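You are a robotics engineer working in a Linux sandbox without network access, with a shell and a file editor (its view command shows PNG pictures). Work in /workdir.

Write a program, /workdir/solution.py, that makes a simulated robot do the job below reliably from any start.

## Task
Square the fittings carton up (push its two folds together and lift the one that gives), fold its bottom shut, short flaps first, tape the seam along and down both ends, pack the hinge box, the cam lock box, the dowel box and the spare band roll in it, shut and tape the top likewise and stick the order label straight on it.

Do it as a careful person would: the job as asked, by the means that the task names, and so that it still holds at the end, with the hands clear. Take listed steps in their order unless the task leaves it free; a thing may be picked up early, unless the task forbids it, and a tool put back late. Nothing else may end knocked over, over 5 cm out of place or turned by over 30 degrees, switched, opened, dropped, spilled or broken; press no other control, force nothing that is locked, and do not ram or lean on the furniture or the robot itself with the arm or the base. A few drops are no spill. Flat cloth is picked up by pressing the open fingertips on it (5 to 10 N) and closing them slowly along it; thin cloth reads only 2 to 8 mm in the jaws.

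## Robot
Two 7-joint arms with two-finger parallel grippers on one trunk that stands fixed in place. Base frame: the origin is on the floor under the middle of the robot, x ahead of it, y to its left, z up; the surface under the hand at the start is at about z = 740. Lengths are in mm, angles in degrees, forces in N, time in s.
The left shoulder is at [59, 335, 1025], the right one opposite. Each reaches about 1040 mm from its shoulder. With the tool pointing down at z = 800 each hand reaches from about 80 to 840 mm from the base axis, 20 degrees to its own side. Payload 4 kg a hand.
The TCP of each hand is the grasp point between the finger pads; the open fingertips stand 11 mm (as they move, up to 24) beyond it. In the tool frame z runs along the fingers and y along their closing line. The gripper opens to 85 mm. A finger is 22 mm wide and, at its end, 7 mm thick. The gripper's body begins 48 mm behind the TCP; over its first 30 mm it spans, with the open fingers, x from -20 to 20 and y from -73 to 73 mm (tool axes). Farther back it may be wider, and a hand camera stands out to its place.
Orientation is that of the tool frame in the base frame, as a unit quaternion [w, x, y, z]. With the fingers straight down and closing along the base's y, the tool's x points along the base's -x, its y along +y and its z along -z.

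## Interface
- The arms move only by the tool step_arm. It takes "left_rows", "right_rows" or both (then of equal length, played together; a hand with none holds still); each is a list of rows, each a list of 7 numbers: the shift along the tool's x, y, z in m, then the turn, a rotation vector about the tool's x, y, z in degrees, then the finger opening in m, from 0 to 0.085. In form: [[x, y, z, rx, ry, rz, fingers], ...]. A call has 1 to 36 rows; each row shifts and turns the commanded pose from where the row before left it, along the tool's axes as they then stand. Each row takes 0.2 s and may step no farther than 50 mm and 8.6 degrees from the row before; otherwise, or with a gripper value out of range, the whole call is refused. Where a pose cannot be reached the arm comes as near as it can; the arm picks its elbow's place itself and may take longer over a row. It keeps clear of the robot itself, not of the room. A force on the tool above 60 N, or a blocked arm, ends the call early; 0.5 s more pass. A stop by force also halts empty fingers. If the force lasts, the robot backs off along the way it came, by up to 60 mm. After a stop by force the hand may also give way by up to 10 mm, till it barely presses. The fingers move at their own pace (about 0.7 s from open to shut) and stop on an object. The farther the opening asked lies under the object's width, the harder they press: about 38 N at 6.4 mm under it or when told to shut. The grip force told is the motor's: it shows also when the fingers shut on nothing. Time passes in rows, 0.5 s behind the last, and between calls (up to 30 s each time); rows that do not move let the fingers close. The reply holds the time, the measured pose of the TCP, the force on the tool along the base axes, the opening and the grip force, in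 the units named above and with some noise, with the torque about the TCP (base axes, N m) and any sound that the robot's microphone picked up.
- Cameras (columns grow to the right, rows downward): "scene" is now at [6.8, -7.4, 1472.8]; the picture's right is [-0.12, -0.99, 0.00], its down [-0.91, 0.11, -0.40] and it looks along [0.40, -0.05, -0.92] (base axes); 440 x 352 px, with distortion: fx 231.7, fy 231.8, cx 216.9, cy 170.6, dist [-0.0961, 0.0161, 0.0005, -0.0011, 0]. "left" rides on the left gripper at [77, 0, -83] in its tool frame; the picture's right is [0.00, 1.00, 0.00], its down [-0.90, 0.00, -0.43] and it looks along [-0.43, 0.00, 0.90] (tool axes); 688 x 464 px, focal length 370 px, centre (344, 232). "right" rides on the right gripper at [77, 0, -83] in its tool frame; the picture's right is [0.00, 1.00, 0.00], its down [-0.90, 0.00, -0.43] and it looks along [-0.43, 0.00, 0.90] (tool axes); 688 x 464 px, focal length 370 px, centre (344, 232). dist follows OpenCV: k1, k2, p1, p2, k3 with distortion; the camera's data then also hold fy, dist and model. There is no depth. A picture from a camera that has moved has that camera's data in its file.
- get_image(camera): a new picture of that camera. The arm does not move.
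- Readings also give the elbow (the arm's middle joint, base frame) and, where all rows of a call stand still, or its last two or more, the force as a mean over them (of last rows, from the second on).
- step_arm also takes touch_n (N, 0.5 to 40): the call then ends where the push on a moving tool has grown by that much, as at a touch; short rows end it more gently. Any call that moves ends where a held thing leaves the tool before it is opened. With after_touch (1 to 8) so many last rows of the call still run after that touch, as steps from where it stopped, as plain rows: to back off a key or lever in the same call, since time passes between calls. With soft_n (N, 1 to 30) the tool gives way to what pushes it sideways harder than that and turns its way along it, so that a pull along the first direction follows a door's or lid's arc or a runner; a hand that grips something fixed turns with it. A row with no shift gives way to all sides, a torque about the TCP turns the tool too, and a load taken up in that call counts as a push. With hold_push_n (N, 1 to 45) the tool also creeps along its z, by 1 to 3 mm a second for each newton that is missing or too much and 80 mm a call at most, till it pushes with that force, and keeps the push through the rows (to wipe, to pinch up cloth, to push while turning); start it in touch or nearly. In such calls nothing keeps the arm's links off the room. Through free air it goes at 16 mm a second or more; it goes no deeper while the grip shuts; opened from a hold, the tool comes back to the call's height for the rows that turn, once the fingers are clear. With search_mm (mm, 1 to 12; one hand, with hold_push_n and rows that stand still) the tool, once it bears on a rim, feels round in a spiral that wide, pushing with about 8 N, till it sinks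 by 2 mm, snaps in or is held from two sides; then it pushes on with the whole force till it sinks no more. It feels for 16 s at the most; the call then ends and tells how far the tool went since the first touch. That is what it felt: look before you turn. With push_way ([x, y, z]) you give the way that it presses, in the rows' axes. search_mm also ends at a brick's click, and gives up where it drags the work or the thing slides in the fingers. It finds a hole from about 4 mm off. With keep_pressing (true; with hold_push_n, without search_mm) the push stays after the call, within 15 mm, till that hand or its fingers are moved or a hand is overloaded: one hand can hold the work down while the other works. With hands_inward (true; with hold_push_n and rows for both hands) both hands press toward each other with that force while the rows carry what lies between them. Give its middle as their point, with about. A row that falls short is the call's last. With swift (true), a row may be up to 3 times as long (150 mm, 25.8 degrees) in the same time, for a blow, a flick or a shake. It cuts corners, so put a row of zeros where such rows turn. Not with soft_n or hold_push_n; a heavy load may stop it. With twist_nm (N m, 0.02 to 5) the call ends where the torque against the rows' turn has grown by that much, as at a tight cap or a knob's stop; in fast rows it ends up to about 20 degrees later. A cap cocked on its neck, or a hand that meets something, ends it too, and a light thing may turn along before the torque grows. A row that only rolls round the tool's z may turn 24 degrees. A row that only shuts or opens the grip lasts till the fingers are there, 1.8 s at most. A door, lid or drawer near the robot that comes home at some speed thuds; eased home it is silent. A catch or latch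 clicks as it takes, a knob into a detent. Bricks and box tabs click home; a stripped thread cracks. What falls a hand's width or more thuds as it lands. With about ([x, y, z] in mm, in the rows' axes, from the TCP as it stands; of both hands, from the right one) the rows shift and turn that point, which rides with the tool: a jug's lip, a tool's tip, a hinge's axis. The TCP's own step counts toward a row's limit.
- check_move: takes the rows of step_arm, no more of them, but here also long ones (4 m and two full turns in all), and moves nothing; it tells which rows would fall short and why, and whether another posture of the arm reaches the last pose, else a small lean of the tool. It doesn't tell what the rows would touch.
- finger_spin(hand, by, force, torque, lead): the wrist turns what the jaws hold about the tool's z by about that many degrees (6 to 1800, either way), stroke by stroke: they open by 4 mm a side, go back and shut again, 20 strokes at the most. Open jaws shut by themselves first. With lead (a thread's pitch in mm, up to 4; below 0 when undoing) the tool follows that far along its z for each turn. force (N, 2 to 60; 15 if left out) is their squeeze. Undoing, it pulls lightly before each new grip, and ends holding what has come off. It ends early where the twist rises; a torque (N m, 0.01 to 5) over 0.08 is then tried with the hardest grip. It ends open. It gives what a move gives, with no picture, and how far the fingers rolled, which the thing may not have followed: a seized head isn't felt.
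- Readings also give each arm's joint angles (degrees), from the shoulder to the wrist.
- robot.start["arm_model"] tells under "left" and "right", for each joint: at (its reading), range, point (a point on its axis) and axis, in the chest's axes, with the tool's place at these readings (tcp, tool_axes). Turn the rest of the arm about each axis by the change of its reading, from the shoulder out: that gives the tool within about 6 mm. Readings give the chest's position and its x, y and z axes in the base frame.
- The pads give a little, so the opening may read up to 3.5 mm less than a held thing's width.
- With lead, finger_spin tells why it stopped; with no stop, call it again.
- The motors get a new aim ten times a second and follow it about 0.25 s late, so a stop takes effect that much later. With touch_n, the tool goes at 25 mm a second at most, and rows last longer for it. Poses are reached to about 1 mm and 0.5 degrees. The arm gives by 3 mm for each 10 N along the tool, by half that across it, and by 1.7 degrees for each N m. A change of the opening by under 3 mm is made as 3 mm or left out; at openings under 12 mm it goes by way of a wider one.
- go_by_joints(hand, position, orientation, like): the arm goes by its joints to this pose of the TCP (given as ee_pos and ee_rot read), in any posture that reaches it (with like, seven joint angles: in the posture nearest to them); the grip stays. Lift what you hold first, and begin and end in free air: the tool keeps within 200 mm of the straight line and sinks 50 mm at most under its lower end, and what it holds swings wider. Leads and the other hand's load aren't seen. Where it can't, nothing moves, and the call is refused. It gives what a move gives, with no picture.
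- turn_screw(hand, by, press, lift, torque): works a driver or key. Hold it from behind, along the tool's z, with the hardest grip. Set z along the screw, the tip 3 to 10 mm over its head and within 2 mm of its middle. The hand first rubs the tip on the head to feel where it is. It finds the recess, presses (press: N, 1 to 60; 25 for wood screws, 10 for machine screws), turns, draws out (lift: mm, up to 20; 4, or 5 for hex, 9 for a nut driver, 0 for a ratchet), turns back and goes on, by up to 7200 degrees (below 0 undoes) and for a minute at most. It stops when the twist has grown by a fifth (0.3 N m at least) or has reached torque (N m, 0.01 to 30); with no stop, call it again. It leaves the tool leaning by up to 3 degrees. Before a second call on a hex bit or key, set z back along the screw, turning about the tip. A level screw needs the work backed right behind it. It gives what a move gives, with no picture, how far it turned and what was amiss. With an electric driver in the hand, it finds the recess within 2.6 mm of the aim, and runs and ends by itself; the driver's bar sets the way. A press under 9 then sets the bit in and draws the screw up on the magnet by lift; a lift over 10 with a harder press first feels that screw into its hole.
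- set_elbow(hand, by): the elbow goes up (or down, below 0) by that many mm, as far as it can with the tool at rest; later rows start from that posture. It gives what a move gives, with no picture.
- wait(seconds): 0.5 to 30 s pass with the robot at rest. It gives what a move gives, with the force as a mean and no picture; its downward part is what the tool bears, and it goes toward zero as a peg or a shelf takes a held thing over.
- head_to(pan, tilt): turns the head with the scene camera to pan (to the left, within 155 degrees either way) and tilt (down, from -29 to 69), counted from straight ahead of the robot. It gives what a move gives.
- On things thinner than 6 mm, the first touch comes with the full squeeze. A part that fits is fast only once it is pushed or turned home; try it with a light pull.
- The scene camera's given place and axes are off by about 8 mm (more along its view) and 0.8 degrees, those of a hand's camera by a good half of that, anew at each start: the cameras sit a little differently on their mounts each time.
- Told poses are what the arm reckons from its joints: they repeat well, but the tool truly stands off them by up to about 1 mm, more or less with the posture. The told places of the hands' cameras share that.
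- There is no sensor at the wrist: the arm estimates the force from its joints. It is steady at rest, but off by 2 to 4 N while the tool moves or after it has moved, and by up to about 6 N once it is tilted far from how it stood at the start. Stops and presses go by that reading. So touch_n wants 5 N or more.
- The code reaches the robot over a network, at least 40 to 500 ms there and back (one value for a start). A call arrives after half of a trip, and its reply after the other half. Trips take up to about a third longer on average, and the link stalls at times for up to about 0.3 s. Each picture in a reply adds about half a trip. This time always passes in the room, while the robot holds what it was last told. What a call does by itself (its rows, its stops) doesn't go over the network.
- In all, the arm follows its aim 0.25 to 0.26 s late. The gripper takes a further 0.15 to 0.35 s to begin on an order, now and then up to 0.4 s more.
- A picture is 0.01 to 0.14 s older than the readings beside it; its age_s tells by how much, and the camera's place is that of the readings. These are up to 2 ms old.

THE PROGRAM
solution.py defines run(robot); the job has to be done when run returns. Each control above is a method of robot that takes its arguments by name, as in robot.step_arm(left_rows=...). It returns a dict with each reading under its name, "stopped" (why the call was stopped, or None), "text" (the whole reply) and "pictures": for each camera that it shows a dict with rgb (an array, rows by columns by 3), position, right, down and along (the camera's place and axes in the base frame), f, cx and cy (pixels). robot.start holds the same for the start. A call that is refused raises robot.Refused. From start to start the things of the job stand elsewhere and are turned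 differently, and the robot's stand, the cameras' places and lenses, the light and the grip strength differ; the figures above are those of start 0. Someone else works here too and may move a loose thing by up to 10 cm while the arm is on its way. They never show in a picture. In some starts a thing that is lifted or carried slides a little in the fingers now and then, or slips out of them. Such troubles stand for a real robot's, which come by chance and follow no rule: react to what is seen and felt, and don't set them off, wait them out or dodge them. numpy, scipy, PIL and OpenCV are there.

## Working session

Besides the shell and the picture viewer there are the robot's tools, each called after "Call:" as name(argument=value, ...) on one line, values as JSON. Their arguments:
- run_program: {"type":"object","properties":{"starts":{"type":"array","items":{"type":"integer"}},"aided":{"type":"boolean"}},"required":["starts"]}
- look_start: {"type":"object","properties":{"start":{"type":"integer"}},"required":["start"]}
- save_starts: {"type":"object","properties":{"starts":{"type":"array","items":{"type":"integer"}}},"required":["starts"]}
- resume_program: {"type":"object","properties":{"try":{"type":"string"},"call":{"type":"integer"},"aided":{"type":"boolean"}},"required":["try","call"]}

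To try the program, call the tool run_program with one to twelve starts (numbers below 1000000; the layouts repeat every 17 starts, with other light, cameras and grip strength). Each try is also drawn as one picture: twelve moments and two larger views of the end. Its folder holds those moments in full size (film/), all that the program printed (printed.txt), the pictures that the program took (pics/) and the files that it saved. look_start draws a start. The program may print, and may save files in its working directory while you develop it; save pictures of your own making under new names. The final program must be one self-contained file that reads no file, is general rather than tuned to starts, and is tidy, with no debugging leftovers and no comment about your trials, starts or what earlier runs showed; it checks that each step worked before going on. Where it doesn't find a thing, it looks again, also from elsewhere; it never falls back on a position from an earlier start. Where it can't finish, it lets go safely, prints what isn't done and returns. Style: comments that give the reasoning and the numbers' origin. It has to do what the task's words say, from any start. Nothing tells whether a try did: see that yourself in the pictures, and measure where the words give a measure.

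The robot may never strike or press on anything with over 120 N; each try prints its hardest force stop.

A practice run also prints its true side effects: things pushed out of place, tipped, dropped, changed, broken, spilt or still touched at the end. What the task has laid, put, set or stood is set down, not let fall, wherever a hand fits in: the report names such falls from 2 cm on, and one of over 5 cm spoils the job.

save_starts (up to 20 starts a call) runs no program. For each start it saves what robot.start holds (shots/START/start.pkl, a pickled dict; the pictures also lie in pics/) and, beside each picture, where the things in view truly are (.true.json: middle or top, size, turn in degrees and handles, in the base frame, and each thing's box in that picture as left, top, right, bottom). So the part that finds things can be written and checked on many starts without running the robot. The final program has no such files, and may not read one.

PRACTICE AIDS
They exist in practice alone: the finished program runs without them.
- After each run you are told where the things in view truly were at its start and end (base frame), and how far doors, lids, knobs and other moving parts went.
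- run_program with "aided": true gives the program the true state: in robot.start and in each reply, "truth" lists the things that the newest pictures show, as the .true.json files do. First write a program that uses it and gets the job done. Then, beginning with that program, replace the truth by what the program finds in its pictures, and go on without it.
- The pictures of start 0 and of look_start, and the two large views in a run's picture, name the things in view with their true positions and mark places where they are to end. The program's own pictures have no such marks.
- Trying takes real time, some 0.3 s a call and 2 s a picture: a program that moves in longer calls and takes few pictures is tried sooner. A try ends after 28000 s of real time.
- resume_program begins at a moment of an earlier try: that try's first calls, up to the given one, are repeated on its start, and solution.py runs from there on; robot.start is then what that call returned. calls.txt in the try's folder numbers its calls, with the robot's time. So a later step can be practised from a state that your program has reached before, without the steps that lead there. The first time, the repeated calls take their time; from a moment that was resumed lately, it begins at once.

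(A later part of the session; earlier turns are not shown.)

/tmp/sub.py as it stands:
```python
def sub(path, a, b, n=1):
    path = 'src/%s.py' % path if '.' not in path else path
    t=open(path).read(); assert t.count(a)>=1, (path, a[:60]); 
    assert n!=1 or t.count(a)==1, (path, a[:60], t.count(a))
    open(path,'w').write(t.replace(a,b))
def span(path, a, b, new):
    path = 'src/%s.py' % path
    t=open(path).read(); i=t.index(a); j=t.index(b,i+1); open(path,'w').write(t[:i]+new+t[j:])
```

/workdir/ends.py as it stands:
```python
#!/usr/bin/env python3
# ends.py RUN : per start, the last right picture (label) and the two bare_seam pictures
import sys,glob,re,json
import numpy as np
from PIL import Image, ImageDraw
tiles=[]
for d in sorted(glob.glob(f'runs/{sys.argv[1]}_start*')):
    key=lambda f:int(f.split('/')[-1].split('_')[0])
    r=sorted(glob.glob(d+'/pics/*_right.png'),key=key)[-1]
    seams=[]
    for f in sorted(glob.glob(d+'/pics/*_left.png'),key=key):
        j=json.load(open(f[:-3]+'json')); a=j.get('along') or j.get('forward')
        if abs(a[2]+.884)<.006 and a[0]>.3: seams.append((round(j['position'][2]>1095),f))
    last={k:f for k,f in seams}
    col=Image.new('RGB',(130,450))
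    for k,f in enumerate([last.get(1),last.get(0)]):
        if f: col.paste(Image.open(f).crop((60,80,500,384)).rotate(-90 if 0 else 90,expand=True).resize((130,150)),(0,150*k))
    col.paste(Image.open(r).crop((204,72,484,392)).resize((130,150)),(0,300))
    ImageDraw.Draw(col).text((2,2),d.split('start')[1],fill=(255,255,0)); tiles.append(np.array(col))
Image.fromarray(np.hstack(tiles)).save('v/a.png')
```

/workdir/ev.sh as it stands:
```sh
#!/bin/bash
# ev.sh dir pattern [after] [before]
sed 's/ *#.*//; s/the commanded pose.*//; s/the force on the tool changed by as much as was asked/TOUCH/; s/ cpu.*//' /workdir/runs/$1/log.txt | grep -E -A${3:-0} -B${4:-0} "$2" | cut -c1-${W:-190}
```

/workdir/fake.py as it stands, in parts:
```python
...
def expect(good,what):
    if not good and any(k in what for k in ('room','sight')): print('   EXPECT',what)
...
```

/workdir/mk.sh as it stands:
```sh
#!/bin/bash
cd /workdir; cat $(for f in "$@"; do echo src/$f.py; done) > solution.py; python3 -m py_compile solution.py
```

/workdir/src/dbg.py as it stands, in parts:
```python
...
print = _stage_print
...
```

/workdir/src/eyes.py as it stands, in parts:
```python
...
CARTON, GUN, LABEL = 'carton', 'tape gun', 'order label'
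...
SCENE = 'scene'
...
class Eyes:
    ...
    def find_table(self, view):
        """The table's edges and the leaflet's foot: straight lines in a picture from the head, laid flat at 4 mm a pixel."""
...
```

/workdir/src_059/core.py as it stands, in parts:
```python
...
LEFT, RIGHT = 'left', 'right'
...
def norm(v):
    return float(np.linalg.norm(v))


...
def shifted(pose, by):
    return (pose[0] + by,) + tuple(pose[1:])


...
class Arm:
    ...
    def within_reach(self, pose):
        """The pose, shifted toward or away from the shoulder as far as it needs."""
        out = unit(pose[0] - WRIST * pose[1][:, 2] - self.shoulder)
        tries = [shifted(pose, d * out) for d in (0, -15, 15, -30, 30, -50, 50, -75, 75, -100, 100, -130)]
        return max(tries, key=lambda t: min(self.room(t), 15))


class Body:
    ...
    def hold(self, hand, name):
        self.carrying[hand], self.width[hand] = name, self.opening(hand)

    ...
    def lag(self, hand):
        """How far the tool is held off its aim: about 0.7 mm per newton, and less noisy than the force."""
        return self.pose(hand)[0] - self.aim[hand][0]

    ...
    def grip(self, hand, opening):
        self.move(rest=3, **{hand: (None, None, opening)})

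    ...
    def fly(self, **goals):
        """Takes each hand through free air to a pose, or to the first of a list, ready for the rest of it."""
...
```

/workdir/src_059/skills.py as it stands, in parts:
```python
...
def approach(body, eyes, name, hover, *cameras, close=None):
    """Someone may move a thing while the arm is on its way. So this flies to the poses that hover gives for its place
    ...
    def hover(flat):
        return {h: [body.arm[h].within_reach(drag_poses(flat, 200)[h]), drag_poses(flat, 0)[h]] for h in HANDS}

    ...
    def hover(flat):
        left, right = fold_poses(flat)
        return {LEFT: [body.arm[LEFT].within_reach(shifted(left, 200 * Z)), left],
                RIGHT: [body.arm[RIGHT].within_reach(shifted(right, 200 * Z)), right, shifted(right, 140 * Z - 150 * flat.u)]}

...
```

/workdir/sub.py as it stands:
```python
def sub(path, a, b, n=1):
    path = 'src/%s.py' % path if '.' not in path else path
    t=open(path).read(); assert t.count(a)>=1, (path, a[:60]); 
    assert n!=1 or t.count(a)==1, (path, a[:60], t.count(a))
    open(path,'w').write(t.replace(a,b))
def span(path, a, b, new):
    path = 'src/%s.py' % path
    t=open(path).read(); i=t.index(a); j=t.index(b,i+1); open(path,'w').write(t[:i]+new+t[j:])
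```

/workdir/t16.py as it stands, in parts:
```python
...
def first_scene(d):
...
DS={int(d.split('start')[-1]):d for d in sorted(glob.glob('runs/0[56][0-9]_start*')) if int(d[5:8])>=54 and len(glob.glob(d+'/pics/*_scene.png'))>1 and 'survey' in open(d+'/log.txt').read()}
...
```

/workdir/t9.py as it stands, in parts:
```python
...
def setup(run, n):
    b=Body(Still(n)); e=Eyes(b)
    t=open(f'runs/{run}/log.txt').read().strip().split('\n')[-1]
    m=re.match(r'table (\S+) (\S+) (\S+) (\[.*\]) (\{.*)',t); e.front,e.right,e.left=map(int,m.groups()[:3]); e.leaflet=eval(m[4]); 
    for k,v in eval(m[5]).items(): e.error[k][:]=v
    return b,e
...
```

```bash
cd /workdir; sed -n 75,82p src/skills.py; cat > t17.py <<'EOF'
from t16 import *
out={}
for n,d in DS.items():
    b,e,v=first_scene(d); _,o=setup(d[5:],n); e.find_table(v); e.error[SCENE][:]=o.error[SCENE]; e.find_table(v)
    out.setdefault(n%17,[]).append('%d: %d %d|%d %d %d'%(n,e.front-o.front,e.right-o.right,*(np.mean(e.leaflet,0)-np.mean(o.leaflet,0)),e.leaflet[1][0]-e.leaflet[0][0]-o.leaflet[1][0]+o.leaflet[0][0]))
print('   '.join('  '.join(out[k]) for k in sorted(out)))
EOF
python3 t17.py; for n in 41 43 47 48 50; do echo "--- $n"; W=170 ./ev.sh 059_start$n '!!' 0 5; done
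```

```text
                                       for h, s in SIDE.items()})
    expect(eyes.calibrate([scene, *views]), 'the views of the carton do not agree')
    eyes.find_table(scene)


# ---------------------------------------------------------------- squaring the carton up

ALONG = -30     # where the fingers meet the folds: toward the robot, but wholly on the walls
17: 0 0|-3 6 -4   18: 0 -8|-5 -2 -8  35: 216 -4|-1 -4 -8   36: 0 -4|0 -8 -4   20: -4 0|-2 -8 8   21: -4 -4|-4 -10 4   22: 0 -4|-4 2 0   23: 0 4|-1 -2 0   24: 0 -8|0 6 12  41: -4 -4|-2 10 -8   25: 0 -8|-3 -6 11  42: -4 -8|-4 2 -4   43: -4 -8|-1 -10 0   44: 0 4|-4 -46 8   45: -4 -4|-4 8 0   46: 0 4|-3 2 -8   47: -4 -8|-1 -6 8   48: -4 -4|-1 -6 -4   32: -4 -8|0 -22 -3  49: -4 -4|4 -86 -31   33: -4 -8|-1 -8 -8  50: 0 0|-4 -8 -8
--- 41
  see cam lo 1.0 l sh [100] [533 429 740] y-112.8   moved [-1 0] -0 err [-1 -0] 0.2
276 take_good:1726  l[534 428 770] e[0 0 0] F[0 -0 2] g76/0 | 688,120,790 y-90 t90 W 90 90 89 B 89 . 90 90 T 0 0 0 1
277 take_good:1730  l[534 429 770] e[0 0 0] F[1 -0 2] g50/12 | 688,120,790 y-90 t90 W 90 90 89 B 89 . 90 90 T 0 0 0 1
278 take_good:1731  | 688,120,790 y-90 t90 W 90 90 89 B 89 . 90 90 T 0 0 0 1
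279 take_good:1736 SLIPPED stopped in row 4 (left hand): the held thing left the tool; 
!! Trying to pack it and fold the short top flaps: the cam lock box slipped out of the fingers.
--
  -> gun_slide [ 1.   0.  -1.1]
  true gun: dx -2.3 z at centre 0.9 turn 0.2
  lift right 0 0
441 lift_gun:1435  r[584 -264 807] e[-1 -1 0] F[0 -1 -4] g22/27 | 627,254,790 y-15 t90 W 90 90 89 B . 89 90 90 T 90 90 90 90
442 lift_gun:1436 SLIPPED stopped in row 10 (right hand): the held thing left the tool; 
!! Trying to tape the top: the tape gun slipped out of the fingers.
--
606 let_go:2284  r[616 214 970] e[0 -0 -0] F[1 1 0] g12/0 | 627,254,790 y-15 t90 W 90 90 89 B . . . . T 90 90 90 90
607 let_go:2289  r[598 194 1085] e[-0 0 -0] F[-0 1 1] g12/0 | 627,254,790 y-15 t90 W 90 90 89 B . . . . T 90 90 90 90
608 let_go:2290  l[501 362 1080] e[1 -0 0] F[2 0 -1] g16/0 | 627,254,790 y-15 t90 W 90 90 89 B . . . . T 90 90 90 90
609 let_go:2293  r[500 -358 1080] e[0 0 0] F[-1 2 0] g12/0 | 627,254,790 y-15 t90 W 90 90 89 B . . . . T 90 90 90 90
610 by_joints:388 J r[500 -358 1080] e[0 0 0] F[-1 1 0] g12/0 | 627,254,790 y-15 t90 W 90 90 89 B . . . . T 90 90 90 90
!! The carton is packed, taped and labelled.
--- 43
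470 stick_label:1910  l[603 241 953] e[0 -0 -0] F[2 0 0] g0/19 r[593 98 1054] e[-0 0 0] F[0 -1 2] g85/0 | 640,234,790 y-15 t90 W 89 89 90 B . . . . T 90 . 90 90
471 by_joints:388 J l[604 241 953] e[0 0 0] F[1 -1 -0] g0/18 | 640,234,790 y-15 t90 W 89 89 90 B . . . . T 90 . 90 90
  see carton 0.8 r+s sh [84] [620 160 790] y-15.0 form 10 [-0 90 90 90 90] moved [-3 0] -0 
474 stick_label:1912  l[601 242 888] e[-0 -0 -0] F[1 0 0] g0/18 | 640,234,790 y-15 t90 W 89 89 90 B . . . . T 90 90 90 90
  fit slide [0 0 0] 0.0 [0. 0. 0. 0.] 0.0 54
!! Trying to stick the label on: the order label is not in the fingers.
--
528 let_go:2289  l[488 412 1113] e[0 0 0] F[1 -1 -2] g16/0 | 640,234,790 y-15 t90 W 89 89 90 B . . . . T 90 90 90 90
529 let_go:2284  r[628 193 970] e[-0 0 -0] F[0 -2 2] g12/0 | 640,234,790 y-15 t90 W 89 89 90 B . . . . T 90 90 90 90
530 let_go:2289  r[609 174 1084] e[-1 1 -0] F[0 -2 -1] g12/0 | 640,234,790 y-15 t90 W 89 89 90 B . . . . T 90 90 90 90
531 let_go:2290  l[500 412 1079] e[0 -0 -1] F[0 -1 -1] g16/0 | 640,234,790 y-15 t90 W 89 89 90 B . . . . T 90 90 90 90
532 let_go:2293  r[500 -308 1081] e[0 0 1] F[1 -1 2] g12/0 | 640,234,790 y-15 t90 W 89 . 90 B . . . . T 90 90 90 90
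!! The carton is packed, taped and labelled.
--- 47
  see dowel  1.0 l sh [100] [501 417 740] y-105.1   moved [0 -0] -0 err [-1 -2] -0.1
320 take_good:1726  l[501 418 772] e[-0 0 -0] F[-0 -1 2] g71/0 | 719,100,790 y-90 t90 W 89 89 90 B 89 . . 90 T 0 0 0 1
321 take_good:1730  l[501 418 772] e[-0 0 0] F[0 -0 2] g44/12 | 719,100,790 y-90 t90 W 89 89 90 B 89 . . 90 T 0 0 0 1
322 take_good:1731  | 719,100,790 y-90 t90 W 89 89 90 B 89 . . 90 T 0 0 0 1
323 take_good:1736 SLIPPED stopped in row 9 (left hand): the held thing left the tool; 
!! Trying to pack it and fold the short top flaps: the dowel box slipped out of the fingers.
--
538 let_go:2284  r[613 154 972] e[0 0 0] F[-0 0 2] g12/0 | 634,189,790 y-25 t90 W 89 89 90 B . . . . T 90 90 90 90
539 let_go:2289  r[595 137 1085] e[-1 0 -1] F[0 -1 2] g12/0 | 634,189,790 y-25 t90 W 89 89 90 B . . . . T 90 90 90 90
540 let_go:2290  l[500 363 1080] e[0 1 0] F[-2 -0 1] g16/0 | 634,189,790 y-25 t90 W 89 89 90 B . . . . T 90 90 90 90
541 by_joints:388 J r[595 136 1085] e[-0 0 -1] F[-0 -0 2] g12/0 | 634,189,790 y-25 t90 W 89 89 90 B . . . . T 90 90 90 90
542 let_go:2293  r[500 -357 1079] e[-0 1 -1] F[-0 1 1] g12/0 | 634,189,790 y-25 t90 W 89 . 90 B . . . . T 90 90 90 90
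!! The carton is packed, taped and labelled.
--- 48
223 tape_seam:1532  l[633 220 964] e[-0 0 0] F[-0 3 -4] g60/0 | 600,82,864 y-15 t90 W 90 90 89 B 90 90 90 90 T 0 . . .
224 tape_seam:1533  l[644 269 1035] e[-1 1 1] F[0 3 -1] g60/0 | 600,82,864 y-15 t90 W 90 90 89 B 90 90 90 90 T 0 . . .
  -> tape_seam True
225 by_joints:388 J r[440 192 1152] e[-0 -0 -0] F[0 -5 -2] g22/43 | 600,82,864 y-15 t90 W 90 90 89 B 90 90 90 90 T 0 . . .
226 lay_gun:1450 SLIPPED stopped in row 18 (right hand): the held thing left the tool; 
!! Trying to tape the bottom: the tape gun slipped out of the fingers.
--
572 let_go:2284  r[624 192 970] e[-0 0 -0] F[-1 -3 1] g12/0 | 638,233,790 y-15 t90 W 90 90 89 B . . . . T 90 90 90 90
573 let_go:2289  r[606 173 1084] e[1 1 -1] F[-0 -4 2] g12/0 | 638,233,790 y-15 t90 W 90 90 89 B . . . . T 90 90 90 90
574 let_go:2290  l[500 359 1081] e[-0 -0 1] F[1 1 0] g16/0 | 638,233,790 y-15 t90 W 90 90 89 B . . . . T 90 90 90 90
575 let_go:2293  r[498 -361 1081] e[-2 0 1] F[0 0 0] g12/0 | 638,233,790 y-15 t90 W 90 90 89 B . . . . T 90 90 90 90
576 by_joints:388 J r[500 -361 1080] e[-0 -0 -0] F[-0 -3 0] g12/0 | 638,233,790 y-15 t90 W 90 90 89 B . . . . T 90 90 90 90
!! The carton is packed, taped and labelled.
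--- 50
309 take_good:1724  l[528 396 824] e[0 1 -1] F[0 2 -1] g77/0 | 694,60,790 y-90 t90 W 89 89 90 B 89 . . 90 T 0 0 0 1
  see cam lo 0.9 l sh [6 41 88 5 25 40 37 67 8 13 0 0 0 0 0] [472 365 740] y1.7   moved [-56 -31] 2 err [-2 0] -0.3
311 take_good:1724  l[527 396 972] e[0 -0 0] F[0 0 1] g85/0 | 694,60,790 y-90 t90 W 89 89 90 B . . 90 90 T 0 0 0 1
312 take_good:1724  l[528 396 970] e[0 -0 0] F[1 1 -1] g85/0 | 694,60,790 y-90 t90 W 89 89 90 B . . 90 90 T 0 0 0 1
  see cam lo 0.0 l sh [7 28 45 11 10 10 7 29 13 11 0 0 0 0 0] [528 396 740] y-0.0   moved [0 0] 0 err [54 31] -2.0
!! Trying to pack it and fold the short top flaps: the cam lock box is not as expected.
--
552 let_go:2289  l[488 360 1113] e[0 0 -0] F[0 0 -1] g16/0 | 566,255,790 y-10 t90 W 89 89 90 B . . . . T 90 90 90 90
553 let_go:2284  r[556 216 971] e[-0 -0 -0] F[-1 1 -2] g12/0 | 566,255,790 y-10 t90 W 89 89 90 B . . . . T 90 90 90 90
554 let_go:2289  r[541 196 1085] e[1 -0 -1] F[0 1 -1] g12/0 | 566,255,790 y-10 t90 W 89 89 90 B . . . . T 90 90 90 90
555 let_go:2290  l[500 360 1080] e[0 0 -0] F[-2 1 0] g16/0 | 566,255,790 y-10 t90 W 89 89 90 B . . . . T 90 90 90 90
556 let_go:2293  r[498 -361 1079] e[-2 -1 -1] F[0 0 -0] g12/0 | 566,255,790 y-10 t90 W 89 89 90 B . . . . T 90 90 90 90
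!! The carton is packed, taped and labelled.
```

```bash
cd /workdir; grep -n "take_label\|see order\|find_label\|stick_label" runs/059_start43/log.txt | sed 's/| .*#/#/' | cut -c1-150; sed -n 842,954p src/skills.py
```

```text
13:  see order  0.8 l+r+s sh [31 30 84 5] [732 -338 815] y-346.2    err [-1 -0] -0.2 cpu 8.2
440:460 take_label:1868  l[654 -284 959] e[0 -0 -0] F[2 -1 -1] g26/0 r[714 -359 1109] e[1 1 -0] F[1 -0 0] g85/0 # t1208 [68 61 38 85 -173 38 -128] [-2
441:  see order  1.0 r sh [100] [732 -338 815] y-346.0   moved [0 0] 0 err [-1 0] -0.0 cpu 0.1
442:462 take_label:1868  l[652 -285 869] e[-1 -1 5] F[2 1 -1] g26/0 # t1211 [82 92 78 84 -175 45 -175]
443:  see order  1.0 r sh [100] [732 -338 815] y-346.0   moved [0 0] 0 err [-1 0] -0.0 cpu 0.0
444:464 take_label:1870  l[679 -320 840] e[-6 -6 21] F[2 -1 -2] g26/0 # t1215 [77 93 75 71 -175 38 -173]
445:465 take_label:1871  l[679 -320 841] e[-6 -6 21] F[2 -1 -2] g0/19 # t1218 [77 93 75 71 -175 38 -173]
446:466 take_label:1873  l[661 -325 866] e[-5 -6 21] F[3 -0 -1] g0/18 # t1221 [77 83 62 74 -175 37 -157]
447:467 take_label:1874  l[624 -336 986] e[-2 -7 21] F[2 -1 -2] g0/19 # t1223 [81 68 61 80 -162 31 -159]
448:468 stick_label:1910  l[607 235 982] e[4 -6 29] F[2 -0 0] g0/18 r[592 98 1055] e[-1 -0 1] F[1 -2 0] g85/0 # t1228 [-5 52 30 96 -91 104 -124] [23 3
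450:470 stick_label:1910  l[603 241 953] e[0 -0 -0] F[2 0 0] g0/19 r[593 98 1054] e[-0 0 0] F[0 -1 2] g85/0 # t1231 [-10 55 24 97 -89 101 -119] [26 34
453:474 stick_label:1912  l[601 242 888] e[-0 -0 -0] F[1 0 0] g0/18 # t1237 [-34 63 -16 95 -71 72 -116]
467:487 find_label:1935  r[587 160 1062] e[1 1 0] F[0 -1 0] g85/0 # t1271 [40 54 -48 32 61 90 -62]
469:  fit find_label [630 198 839] -14.9 [] 0.0 68
470:  -> find_label None
473:492 take_label:1868  l[653 -283 959] e[-0 0 -0] F[-0 0 -1] g26/0 r[713 -360 1110] e[-0 -0 1] F[0 -2 2] g85/0 # t1284 [36 58 -19 84 -10 -40 113] [-
474:  see order  1.0 r sh [100] [732 -338 815] y-345.9   moved [0 -0] 0 err [-1 0] 0.1 cpu 0.0
475:494 take_label:1868  l[658 -281 864] e[1 -0 0] F[2 0 -1] g26/0 # t1286 [32 69 -22 81 4 -45 109]
476:  see order  1.0 r sh [100] [732 -338 815] y-345.9   moved [0 0] -0 err [-1 0] 0.1 cpu 0.0
477:496 take_label:1870  l[687 -313 820] e[0 0 -0] F[2 0 -1] g26/0 # t1291 [34 77 -21 68 6 -40 108]
478:497 take_label:1871  l[687 -313 820] e[0 0 0] F[2 -1 -1] g0/16 # t1293 [34 77 -21 68 6 -40 108]
479:498 take_label:1873  l[667 -318 845] e[0 0 -0] F[2 -1 -2] g0/15 # t1297 [36 74 -21 72 2 -41 109]
480:499 take_label:1874  l[628 -328 965] e[-0 1 -0] F[1 -1 -2] g0/15 # t1299 [39 58 -20 80 -9 -36 113]
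481:500 stick_label:1910  l[604 242 954] e[2 1 1] F[1 0 -0] g0/16 r[591 98 1054] e[1 -0 0] F[1 -2 1] g85/0 # t1304 [-38 58 -25 90 118 -72 50] [14 41 -
483:503 stick_label:1912  l[602 242 888] e[0 -0 -0] F[1 -1 -0] g0/15 # t1308 [-38 65 -24 90 118 -70 57]
485:505 stick_label:1918  l[603 243 855] e[0 -1 3] F[-0 1 8] g0/16 # t1312 [-38 69 -23 89 118 -68 60]
486:506 stick_label:1920  r[635 174 971] e[0 1 0] F[1 -1 1] g0/18 # t1315 [23 60 -56 43 49 68 -75]
487:507 stick_label:1921  r[635 172 881] e[0 -0 0] F[0 -2 2] g0/19 # t1317 [21 64 -54 53 52 57 -80]
488:508 stick_label:1922  r[635 173 864] e[-0 0 9] F[-4 -4 13] g0/19 # t1319 [21 65 -53 55 53 54 -81]
489:509 stick_label:1924  l[603 244 861] e[1 -0 1] F[2 1 3] g16/0 # t1321 [-38 69 -23 90 118 -69 60]
490:510 stick_label:1925  l[592 286 867] e[0 -1 -0] F[2 -1 0] g16/0 # t1325 [-41 68 -21 88 121 -73 58]
491:511 stick_label:1926  l[578 344 997] e[0 -0 -0] F[0 -0 -1] g16/0 # t1327 [-47 54 -22 86 123 -84 45]
492:512 stick_label:1927  r[635 173 970] e[0 -0 -0] F[0 -2 2] g0/19 # t1330 [23 60 -56 44 48 68 -75]
498:518 find_label:1935  r[586 160 1061] e[0 -0 -0] F[1 -1 1] g85/0 # t1357 [40 54 -47 33 60 89 -62]
500:  fit find_label [633 201 839] -15.7 [] 100.0 68
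501:  -> find_label [633 201 839] y-16
# ---------------------------------------------------------------- the label

def label_pose(label, way, tilt, opening=0, back=0):
    """Fingertips over and under the label's near left corner, pointing off its length by way."""
    ahead = heading(label.yaw + way)
    R = frame(leaning(ahead, 90 - tilt), np.cross(ahead, Z))
    return by_tip(label.at(-28, 15) - back * R[:, 2], R, opening)


def take_label(body, eyes):
    """The right arm is too near to lay its hand level there, so the left one reaches across.

    Returns the way that the fingers point on the label."""
    obstacles = eyes.others(LABEL)

    def best_grip(label):
        def merit(grip):
            poses = [label_pose(label, *grip, 26, back) for back in (0, 45)]
            gap = min(min(hand_gap(pose, obstacles) for pose in poses), 6)
            return min(body.arm[LEFT].room(*poses), 25) + 3 * gap - abs(grip[0] + 70) / 5 - grip[1] / 2
        return max(((way, tilt) for way in range(-90, -45, 4) for tilt in (8, 12, 16, 20, 24, 28)), key=merit)

    def hover(label):
        grip = best_grip(label)
        before = label_pose(label, *grip, 26, 45)
        return {LEFT: [body.arm[LEFT].within_reach(shifted(before, 130 * Z)), before, label_pose(label, *grip)],
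                RIGHT: body.arm[RIGHT].within_reach(eye_pose(label.middle + (20, -30, 400), label.middle, X))}

    def close(label):
        return {LEFT: shifted(label_pose(label, *best_grip(label), 26, 45), 35 * Z)}

    label = approach(body, eyes, LABEL, hover, RIGHT, close=close)
    way, tilt = best_grip(label)
    body.feel(left=[label_pose(label, way, tilt, 26, 45), label_pose(label, way, tilt, 26)])
    body.grip(LEFT, 0)
    body.hold(LEFT, LABEL)
    body.shift(left=-20 * label.u + 25 * Z, mm=3)
    body.shift(left=-40 * label.u + 120 * Z, mm=20)
    return way


def label_place(box):
    """As the leaflet shows it: in the middle of one long flap, along the seam."""
    box = box.facing(0)
    return Place(*box.at(0, 40, HALF_HEIGHT), box.yaw)


def label_spot(body, box, way):
    """The carton's place, yawed as little as lets the left hand lie level beside it."""
    def merit(goal):
        pose = label_pose(label_place(goal), way, 10)
        return min(body.arm[LEFT].room(pose, shifted(pose, 110 * Z - 100 * pose[1][:, 2])), 25) - abs(goal.yaw - box.yaw) / 2
    return max([box] + [box.but(yaw=yaw) for yaw in (-25, -35, -45, -55)], key=merit)


def dab_poses(body, label, points):
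    """Shut right fingertips at points (u, w, gap) over the label, leaning away from the shoulder as far as the reach needs."""
    arm = body.arm[RIGHT]
    away = unit((label.middle - arm.shoulder) * vec(1, 1, 0) + 300 * label.w)
    lean = next((a for a in range(20, 45, 4) if arm.room(by_tip(label.at(32, 20, 20), frame(leaning(away, a), label.u))) > 25), 45)
    return [by_tip(label.at(u, w, gap + 6 * sin(lean - 20)), frame(leaning(away, lean), label.u)) for u, w, gap in points]


def stick_label(body, eyes, way):
    """The right hand sticks the free side down, and the left one slides out."""
    def held(box, height):
        return shifted(label_pose(label_place(box), way, 10), height * Z)

    def hover(box):
        box = box.facing(0)
        return {LEFT: [held(box, 110), held(box, 9)],
                RIGHT: body.arm[RIGHT].within_reach(eye_pose(box.at(30, -110, 360), box.at(0, 30, 50), box.u))}

    box = approach(body, eyes, CARTON, hover, RIGHT, SCENE)
    place = label_place(box)
    body.move(left=held(box, 45), mm=15, rest=3)
    p, R, _ = label_pose(place, way, 0)
    slide = eyes.slide(LEFT, LABEL_MODEL.colour, [(s - p) @ R for s in LABEL_MODEL.at(place)], (6, 4, 6, .1), RIGHT)
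    if slide is None:
        raise Slipped(f'the {body.carrying.pop(LEFT)} is not in the fingers')
    low = despite(slide, held(box, 9))
    body.move(left=[shifted(low, 30 * Z), low], mm=4, rest=2)
    high, near, down = dab_poses(body, place, [(15, -15, gap) for gap in (110, 20, -5)])
    body.fly(right=[body.arm[RIGHT].within_reach(high), down])
    body.move(right=near, mm=20)
    body.move(right=down, mm=5, rest=2)
    del body.carrying[LEFT]
    body.move(left=(*shifted(low, 7 * Z)[:2], 16), rest=3)
    body.shift(left=-45 * low[1][:, 2], mm=3)
    body.shift(left=-60 * low[1][:, 2] + 120 * Z)
    body.move(right=[near, body.arm[RIGHT].within_reach(high)], mm=15)


def find_label(body, eyes):
    """The label's place on the carton; None if it is not there."""
    def hover(box):
        return {RIGHT: body.arm[RIGHT].within_reach(eye_pose(box.at(z=380), box.middle, X))}

    place = label_place(approach(body, eyes, CARTON, hover, RIGHT, SCENE))
    view = eyes.view(RIGHT)
    found, _, share, _ = fit(LABEL_MODEL, place, [view], [view.hidden], reaches=(25, 14, 8, 4, 3))
    return found if share > SEEN else None


def press_label(body, label):
    """Dabs it on all over, with some 10 N."""
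    spots = [(u, w) for w in (-20, 0, 20) for u in (32, 11, -11, -32)]
    high, *dabs = dab_poses(body, label, [(0, 0, 110)] + [(u, w, gap) for u, w in spots for gap in (14, -5, -5, 14)])
    high = body.arm[RIGHT].within_reach(high)
    body.fly(right=[high, *dabs[1::16]])
    body.move(right=dabs[0], mm=20, rest=0)
    body.move(right=dabs, mm=10)
    body.move(right=high)
```

```bash
cd /workdir; for d in runs/05[89]*; do echo "${d##*start} $(grep -B3 -m1 'take_label' $d/log.txt | grep ' l\[' | tail -2 | sed 's/.*# t[0-9]* //; s/\] \[.*/]/' | tr '\n' ' ') => $(grep 'take_label' $d/log.txt | sed -n 3p | sed 's/.* e\[/e[/; s/F\[.*# t[0-9]*//')"; done
```

```text
17 [-4 41 -96 127 -114 -94 -21] [37 95 -100 81 -16 -64 -162]  => e[-0 -0 0]  [48 81 -43 68 -15 -44 142]
18 [-13 32 -79 122 -110 -75 -2] [-3 78 -85 89 -126 -21 -64]  => e[0 1 -1]  [16 71 -38 84 -82 25 -122]
20 [-5 22 -76 127 -119 -69 -6] [30 97 -90 101 -2 -72 -175]  => e[-0 1 -0]  [46 81 -39 87 -0 -64 129]
21 [5 67 -42 60 -43 45 -166]  => e[1 -0 1]  [18 77 -19 54 -70 51 -147]
22 [-6 38 -89 124 -114 -89 -17] [23 86 -91 84 -32 -49 -160]  => e[-0 1 -0]  [43 71 -29 72 -9 -26 126]
23 [38 46 -1 95 61 -44 55]  => e[0 0 0]  [41 65 -0 87 50 -49 67]
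24 [-8 23 -64 121 -114 -62 6] [27 54 -48 93 -27 -27 150]  => e[0 0 -1]  [30 75 -48 83 -12 -34 148]
25 [49 9 6 125 -132 -42 21] [49 59 0 82 -149 47 -109]  => e[-0 -0 -1]  [42 80 -18 65 -147 43 -93]
32 [-11 34 -79 120 -107 -75 3] [52 67 -31 72 -23 -48 133]  => e[0 0 -0]  [55 86 -30 53 -14 -45 128]
33 [14 90 -96 95 -42 -40 -143]  => e[-0 -0 0]  [45 66 -15 86 31 -39 88]
35  => 
36 [-3 26 -62 118 -114 -66 5] [0 88 -89 98 -32 -31 -155]  => e[0 1 -1]  [32 68 -15 88 36 -46 87]
41 [-7 22 -62 121 -115 -62 6] [27 54 -47 92 -27 -27 149]  => e[0 1 -1]  [30 75 -48 83 -12 -34 147]
42 [21 89 -102 52 68 39 122]  => e[1 -0 -0]  [27 93 -75 41 22 25 157]
43 [43 13 0 120 -131 -44 22] [68 61 38 85 -173 38 -128]  => e[-6 -6 21]  [77 93 75 71 -175 38 -173]
44 [-14 40 -89 123 -107 -86 -6] [16 83 -91 84 -44 -45 -150]  => e[-1 1 -1]  [42 67 -16 75 13 -25 96]
45 [6 81 -90 64 75 32 98]  => e[1 -0 0]  [14 85 -62 56 27 12 136]
46 [-1 47 -96 123 -110 -100 -20] [24 86 -96 81 -39 -53 -151]  => e[-1 0 -1]  [40 73 -36 72 -12 -26 136]
47 [19 81 -86 52 72 31 100]  => e[0 0 0]  [28 85 -52 41 6 15 146]
48 [18 83 -92 50 68 36 110]  => e[1 -1 1]  [26 90 -67 34 16 28 153]
49 [-12 34 -79 120 -107 -75 3] [52 68 -32 72 -23 -48 135]  => e[-1 -1 -0]  [55 86 -29 52 -14 -45 128]
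50 [-7 31 -81 124 -115 -79 -11] [14 82 -87 95 -38 -34 -156]  => e[-0 1 -0]  [45 66 -15 86 32 -38 87]
```

```bash
cd /workdir; cat > ed.py <<'EOF'
from sub import *
sub('skills', '''    label = approach(body, eyes, LABEL, hover, RIGHT, close=close)
''', '''    # The left wrist may have to turn over, for which there is room only short of the right hand.
    poses = hover(eyes.place[LABEL])
    body.fly(left=[body.arm[LEFT].within_reach(shifted(poses[LEFT][0], 200 * Y + 60 * Z)), *poses[LEFT]], right=poses[RIGHT])
    label = approach(body, eyes, LABEL, hover, RIGHT, close=close)
''')
sub('skills', '''    body.grip(LEFT, 0)
    body.hold(LEFT, LABEL)
''', '''    expect(norm(body.lag(LEFT)) < 8, 'the left hand does not reach the label')
    body.grip(LEFT, 0)
    body.hold(LEFT, LABEL)
''')
EOF
python3 ed.py; ./mk.sh core eyes skills job dbg; (timeout 550 python3 fake.py 2>&1 | tail -25 | sed 's/ a(.* t1/ t1/' | cut -c1-170); ./ends.py 059
```

```text
0 t1220 j27 n419 cpu24 :: 10.park:8 l miss q57 33; 10.settle:414 l miss q57 39
1 t1134 j21 n384 cpu21 :: 
2 t1119 j21 n378 cpu19 :: 
3 t1130 j30 n383 cpu19 :: 
4 t1079 j17 n361 cpu18 :: 
5 t1151 j24 n391 cpu20 :: 
6 t1136 j17 n380 cpu18 :: 
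7 t1120 j27 n379 cpu19 :: 7.take_good:729 l leaf#3 -4
8 t1200 j24 n414 cpu23 :: 10.settle:414 l miss q57 11
9 t1063 j21 n354 cpu19 :: 
10 t1134 j26 n384 cpu20 :: 
11 t1096 j24 n365 cpu17 :: 
12 t1173 j31 n404 cpu23 :: 
13 t1109 j25 n372 cpu18 :: 
14 t1156 j25 n392 cpu21 :: 
15 t1194 j20 n412 cpu22 :: 10.park:8 l miss q57 15; 10.settle:414 l miss q57 25
16 t1160 j30 n397 cpu19 :: 
```

View /workdir/v/a.png

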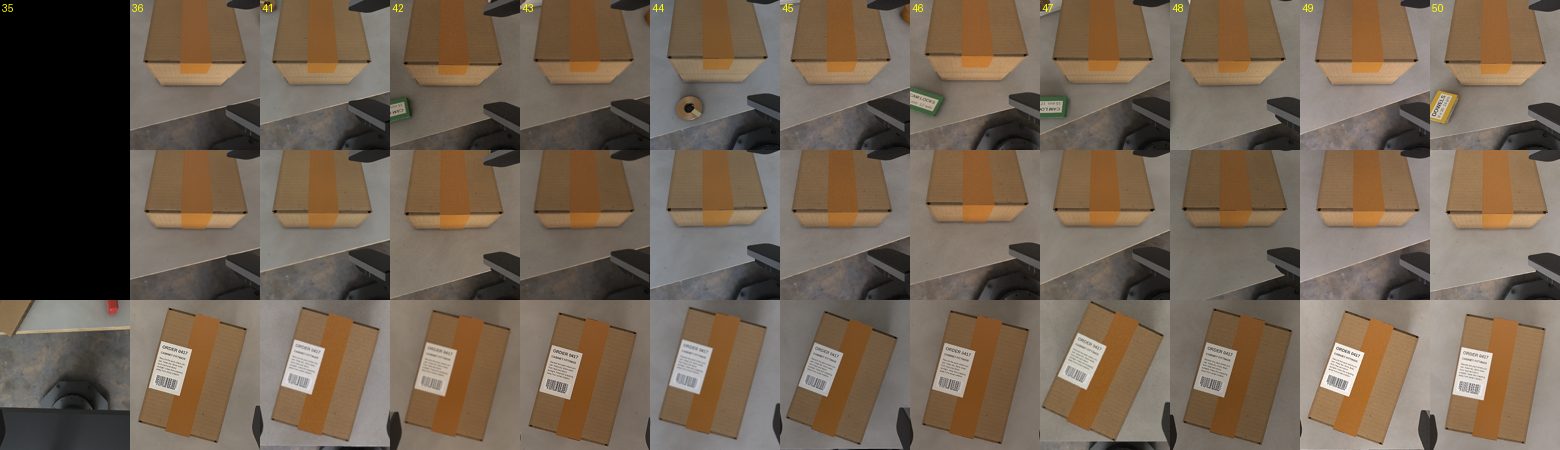

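```bash
cd /workdir; cp -r src src_060
df -h . | tail -1; rm -rf runs/05[4-6]_*/film runs/05[4-6]_*/o*.jpg
```

```text
/dev/vda        252G  3.2G   78G   4% /
```

Call:
run_program(starts=[35,51,52,54,55,56,57,60,66,68,69,76], aided=true)

```text
start 35: the program ran to its end; ended at 1370 s after 574 calls; force stops 0; side effects: none; picture: runs/061_start35/film.png
truly, at the start (base frame, mm): fittings carton middle [520.0, 139.0, 742.0], turned -33.0 degrees; hinge box middle [747.0, 512.0, 757.0], turned 147.0 degrees; fittings carton inside top [497.0, 104.0, 818.0], turned -33.0 degrees; cam lock box middle [571.0, 311.0, 755.0], turned 144.0 degrees; dowel box middle [563.0, 412.0, 756.0], turned -104.0 degrees; spare band roll middle [613.0, 569.0, 751.0], turned 129.0 degrees; order label middle [489.0, -318.0, 815.0], turned -114.0 degrees; fittings carton left bottom flap middle [446.0, 89.0, 748.0], turned to 0.0 degrees (shut 90.0, open 0.0); fittings carton front bottom flap middle [473.0, 66.0, 742.0], turned to 0.0 degrees (shut 90.0, open 0.0); red tape gun middle [557.0, -135.0, 769.0], turned 7.0 degrees; fittings carton left wall middle [490.0, 158.0, 748.0], turned to 2.0 degrees (shut 90.0, open 0.0); fittings carton back bottom flap middle [599.0, -15.0, 751.0], turned to 0.0 degrees (shut 90.0, open 0.0); fittings carton back wall middle [646.0, 58.0, 751.0], turned to 178.0 degrees (shut 90.0, open 0.0); fittings carton left top flap middle [535.0, 227.0, 748.0], turned to 0.0 degrees (shut 90.0, open 0.0); fittings carton front top flap middle [567.0, 211.0, 742.0], turned to 0.0 degrees (shut 90.0, open 0.0); order label dispenser middle [535.0, -339.0, 777.0], turned -114.0 degrees
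truly, at the end (base frame, mm): fittings carton middle [614.0, 254.0, 790.0], turned -15.0 degrees; order label middle [607.0, 219.0, 840.0], turned -104.0 degrees; order label dispenser middle [535.0, -339.0, 777.0], turned -114.0 degrees; fittings carton left top flap middle [525.0, 199.0, 834.0], turned to 90.0 degrees (shut 90.0, open 0.0); fittings carton front top flap middle [605.0, 217.0, 838.0], turned to 90.3 degrees (shut 90.0, open 0.0); fittings carton left wall middle [487.0, 208.0, 790.0], turned to 89.2 degrees (shut 90.0, open 0.0); red tape gun middle [557.0, -134.0, 769.0], turned 7.0 degrees; fittings carton back top flap middle [587.0, 142.0, 838.0], turned to 90.2 degrees (shut 90.0, open 0.0); fittings carton back wall middle [577.0, 105.0, 790.0], turned to 90.8 degrees (shut 90.0, open 0.0)
truly, parts that move: fittings carton left bottom flap turns from 90 (shut) to 0 (open) degrees: 0 at the start, 0 to 133.7 on the way, 89.7 at the end; fittings carton front bottom flap turns from 90 (shut) to 0 (open) degrees: 0 at the start, 0 to 90.6 on the way, 90 at the end; fittings carton left wall turns from 90 (shut) to 0 (open) degrees: 2 at the start, 2 to 135 on the way, 89.2 at the end; fittings carton back bottom flap turns from 90 (shut) to 0 (open) degrees: 0 at the start, -0.1 to 90.3 on the way, 90 at the end; fittings carton back wall turns from 90 (shut) to 0 (open) degrees: 178 at the start, 45 to 178 on the way, 90.8 at the end; fittings carton left top flap turns from 90 (shut) to 0 (open) degrees: 0 at the start, 0 to 128.3 on the way, 90 at the end; fittings carton front top flap turns from 90 (shut) to 0 (open) degrees: 0 at the start, -0.5 to 90.3 on the way, 90.3 at the end; fittings carton back top flap turns from 90 (shut)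 to 0 (open) degrees: 0 at the start, -0.8 to 90.6 on the way, 90.2 at the end
Trying to pack it and fold the short top flaps: the dowel box slipped out of the fingers.
The carton is packed, taped and labelled.

start 51: the program ran to its end; ended at 1414 s after 565 calls; force stops 0; side effects: none; picture: runs/061_start51/film.png
truly, at the start (base frame, mm): fittings carton middle [473.0, 12.0, 742.0], turned -90.0 degrees; hinge box middle [522.0, 175.0, 757.0], turned -174.0 degrees; fittings carton inside top [431.0, 12.0, 818.0], turned -90.0 degrees; cam lock box middle [488.0, 298.0, 755.0], turned -155.0 degrees; dowel box middle [366.0, 214.0, 756.0], turned -96.0 degrees; spare band roll middle [653.0, 152.0, 751.0], turned -107.0 degrees; order label middle [492.0, -499.0, 815.0], turned -77.0 degrees; fittings carton back bottom flap middle [388.0, -139.0, 751.0], turned to 0.0 degrees (shut 90.0, open 0.0); fittings carton back wall middle [474.0, -138.0, 751.0], turned to 178.0 degrees (shut 90.0, open 0.0); fittings carton back top flap middle [561.0, -137.0, 751.0], turned to 0.0 degrees (shut 90.0, open 0.0); red tape gun middle [502.0, -309.0, 769.0], turned 0.0 degrees; fittings carton front bottom flap middle [387.0, 11.0, 742.0], turned to 0.0 degrees (shut 90.0, open 0.0); fittings carton left wall middle [473.0, 47.0, 748.0], turned to 2.0 degrees (shut 90.0, open 0.0); fittings carton left bottom flap middle [391.0, 46.0, 748.0], turned to 0.0 degrees (shut 90.0, open 0.0); fittings carton left top flap middle [555.0, 48.0, 748.0], turned to 0.0 degrees (shut 90.0, open 0.0); fittings carton front top flap middle [560.0, 13.0, 742.0], turned to 0.0 degrees (shut 90.0, open 0.0)
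truly, at the end (base frame, mm): fittings carton middle [524.0, 236.0, 790.0], turned -15.0 degrees; order label middle [520.0, 203.0, 840.0], turned -105.0 degrees; fittings carton front top flap middle [515.0, 199.0, 838.0], turned to 90.3 degrees (shut 90.0, open 0.0); fittings carton left top flap middle [436.0, 180.0, 834.0], turned to 90.0 degrees (shut 90.0, open 0.0); fittings carton back top flap middle [499.0, 123.0, 838.0], turned to 90.2 degrees (shut 90.0, open 0.0); order label dispenser middle [541.0, -488.0, 777.0], turned -77.0 degrees; red tape gun middle [505.0, -308.0, 769.0], turned 0.0 degrees; fittings carton left wall middle [399.0, 189.0, 790.0], turned to 88.2 degrees (shut 90.0, open 0.0); fittings carton right wall middle [615.0, 132.0, 790.0], turned to 88.2 degrees (shut 90.0, open 0.0); fittings carton back wall middle [490.0, 86.0, 790.0], turned to 91.8 degrees (shut 90.0, open 0.0)
truly, parts that move: fittings carton back bottom flap turns from 90 (shut) to 0 (open) degrees: 0 at the start, 0 to 90.3 on the way, 90 at the end; fittings carton back wall turns from 90 (shut) to 0 (open) degrees: 178 at the start, 45 to 178 on the way, 91.8 at the end; fittings carton back top flap turns from 90 (shut) to 0 (open) degrees: 0 at the start, -0.9 to 90.5 on the way, 90.2 at the end; fittings carton front bottom flap turns from 90 (shut) to 0 (open) degrees: 0 at the start, 0 to 90.5 on the way, 90 at the end; fittings carton left wall turns from 90 (shut) to 0 (open) degrees: 2 at the start, 2 to 135 on the way, 88.2 at the end; fittings carton left bottom flap turns from 90 (shut) to 0 (open) degrees: 0 at the start, 0 to 125.6 on the way, 89.7 at the end; fittings carton left top flap turns from 90 (shut) to 0 (open) degrees: 0 at the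 start, 0 to 127 on the way, 90 at the end; fittings carton front top flap turns from 90 (shut) to 0 (open) degrees: 0 at the start, -0.7 to 90.3 on the way, 90.3 at the end
The carton is packed, taped and labelled.

start 52: the program ran to its end; ended at 1490 s after 634 calls; force stops 0; side effects: none; picture: runs/061_start52/film.png
truly, at the start (base frame, mm): fittings carton middle [520.0, 139.0, 742.0], turned -33.0 degrees; hinge box middle [747.0, 512.0, 757.0], turned 147.0 degrees; fittings carton inside top [497.0, 104.0, 818.0], turned -33.0 degrees; cam lock box middle [571.0, 311.0, 755.0], turned 144.0 degrees; dowel box middle [562.0, 412.0, 756.0], turned -104.0 degrees; spare band roll middle [612.0, 570.0, 751.0], turned 129.0 degrees; order label middle [489.0, -318.0, 815.0], turned -114.0 degrees; fittings carton front bottom flap middle [473.0, 67.0, 742.0], turned to 0.0 degrees (shut 90.0, open 0.0); red tape gun middle [557.0, -135.0, 769.0], turned 7.0 degrees; fittings carton left bottom flap middle [446.0, 89.0, 748.0], turned to 0.0 degrees (shut 90.0, open 0.0); fittings carton back bottom flap middle [599.0, -15.0, 751.0], turned to 0.0 degrees (shut 90.0, open 0.0); fittings carton left wall middle [490.0, 158.0, 748.0], turned to 2.0 degrees (shut 90.0, open 0.0); fittings carton back wall middle [646.0, 58.0, 751.0], turned to 178.0 degrees (shut 90.0, open 0.0); fittings carton left top flap middle [535.0, 227.0, 748.0], turned to 0.0 degrees (shut 90.0, open 0.0); fittings carton front top flap middle [567.0, 212.0, 742.0], turned to 0.0 degrees (shut 90.0, open 0.0); fittings carton back top flap middle [693.0, 130.0, 751.0], turned to 0.0 degrees (shut 90.0, open 0.0)
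truly, at the end (base frame, mm): fittings carton middle [608.0, 232.0, 790.0], turned -20.0 degrees; order label middle [598.0, 200.0, 840.0], turned -111.0 degrees; order label dispenser middle [535.0, -339.0, 777.0], turned -114.0 degrees; fittings carton left top flap middle [512.0, 184.0, 834.0], turned to 90.0 degrees (shut 90.0, open 0.0); fittings carton front top flap middle [595.0, 196.0, 838.0], turned to 90.3 degrees (shut 90.0, open 0.0); fittings carton left wall middle [476.0, 198.0, 790.0], turned to 90.5 degrees (shut 90.0, open 0.0); red tape gun middle [556.0, -133.0, 769.0], turned 7.0 degrees; fittings carton back top flap middle [568.0, 124.0, 838.0], turned to 90.2 degrees (shut 90.0, open 0.0); fittings carton back wall middle [555.0, 88.0, 790.0], turned to 89.5 degrees (shut 90.0, open 0.0); fittings carton right wall middle [687.0, 121.0, 790.0], turned to 90.5 degrees (shut 90.0, open 0.0)
truly, parts that move: fittings carton front bottom flap turns from 90 (shut) to 0 (open) degrees: 0 at the start, 0 to 90.5 on the way, 90 at the end; fittings carton left bottom flap turns from 90 (shut) to 0 (open) degrees: 0 at the start, 0 to 127.1 on the way, 89.7 at the end; fittings carton back bottom flap turns from 90 (shut) to 0 (open) degrees: 0 at the start, 0 to 90.3 on the way, 90 at the end; fittings carton left wall turns from 90 (shut) to 0 (open) degrees: 2 at the start, 2 to 135 on the way, 90.5 at the end; fittings carton back wall turns from 90 (shut) to 0 (open) degrees: 178 at the start, 45 to 178 on the way, 89.5 at the end; fittings carton left top flap turns from 90 (shut) to 0 (open) degrees: 0 at the start, 0 to 126.7 on the way, 90 at the end; fittings carton front top flap turns from 90 (shut) to 0 (open) degrees: 0 at the start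, -1.6 to 90.3 on the way, 90.3 at the end; fittings carton back top flap turns from 90 (shut) to 0 (open) degrees: 0 at the start, -0.2 to 90.7 on the way, 90.2 at the end
Trying to pack it and fold the short top flaps: the carton is not as expected.
The carton is packed, taped and labelled.

start 54: the program ran to its end; ended at 1306 s after 556 calls; force stops 0; side effects: none; picture: runs/061_start54/film.png
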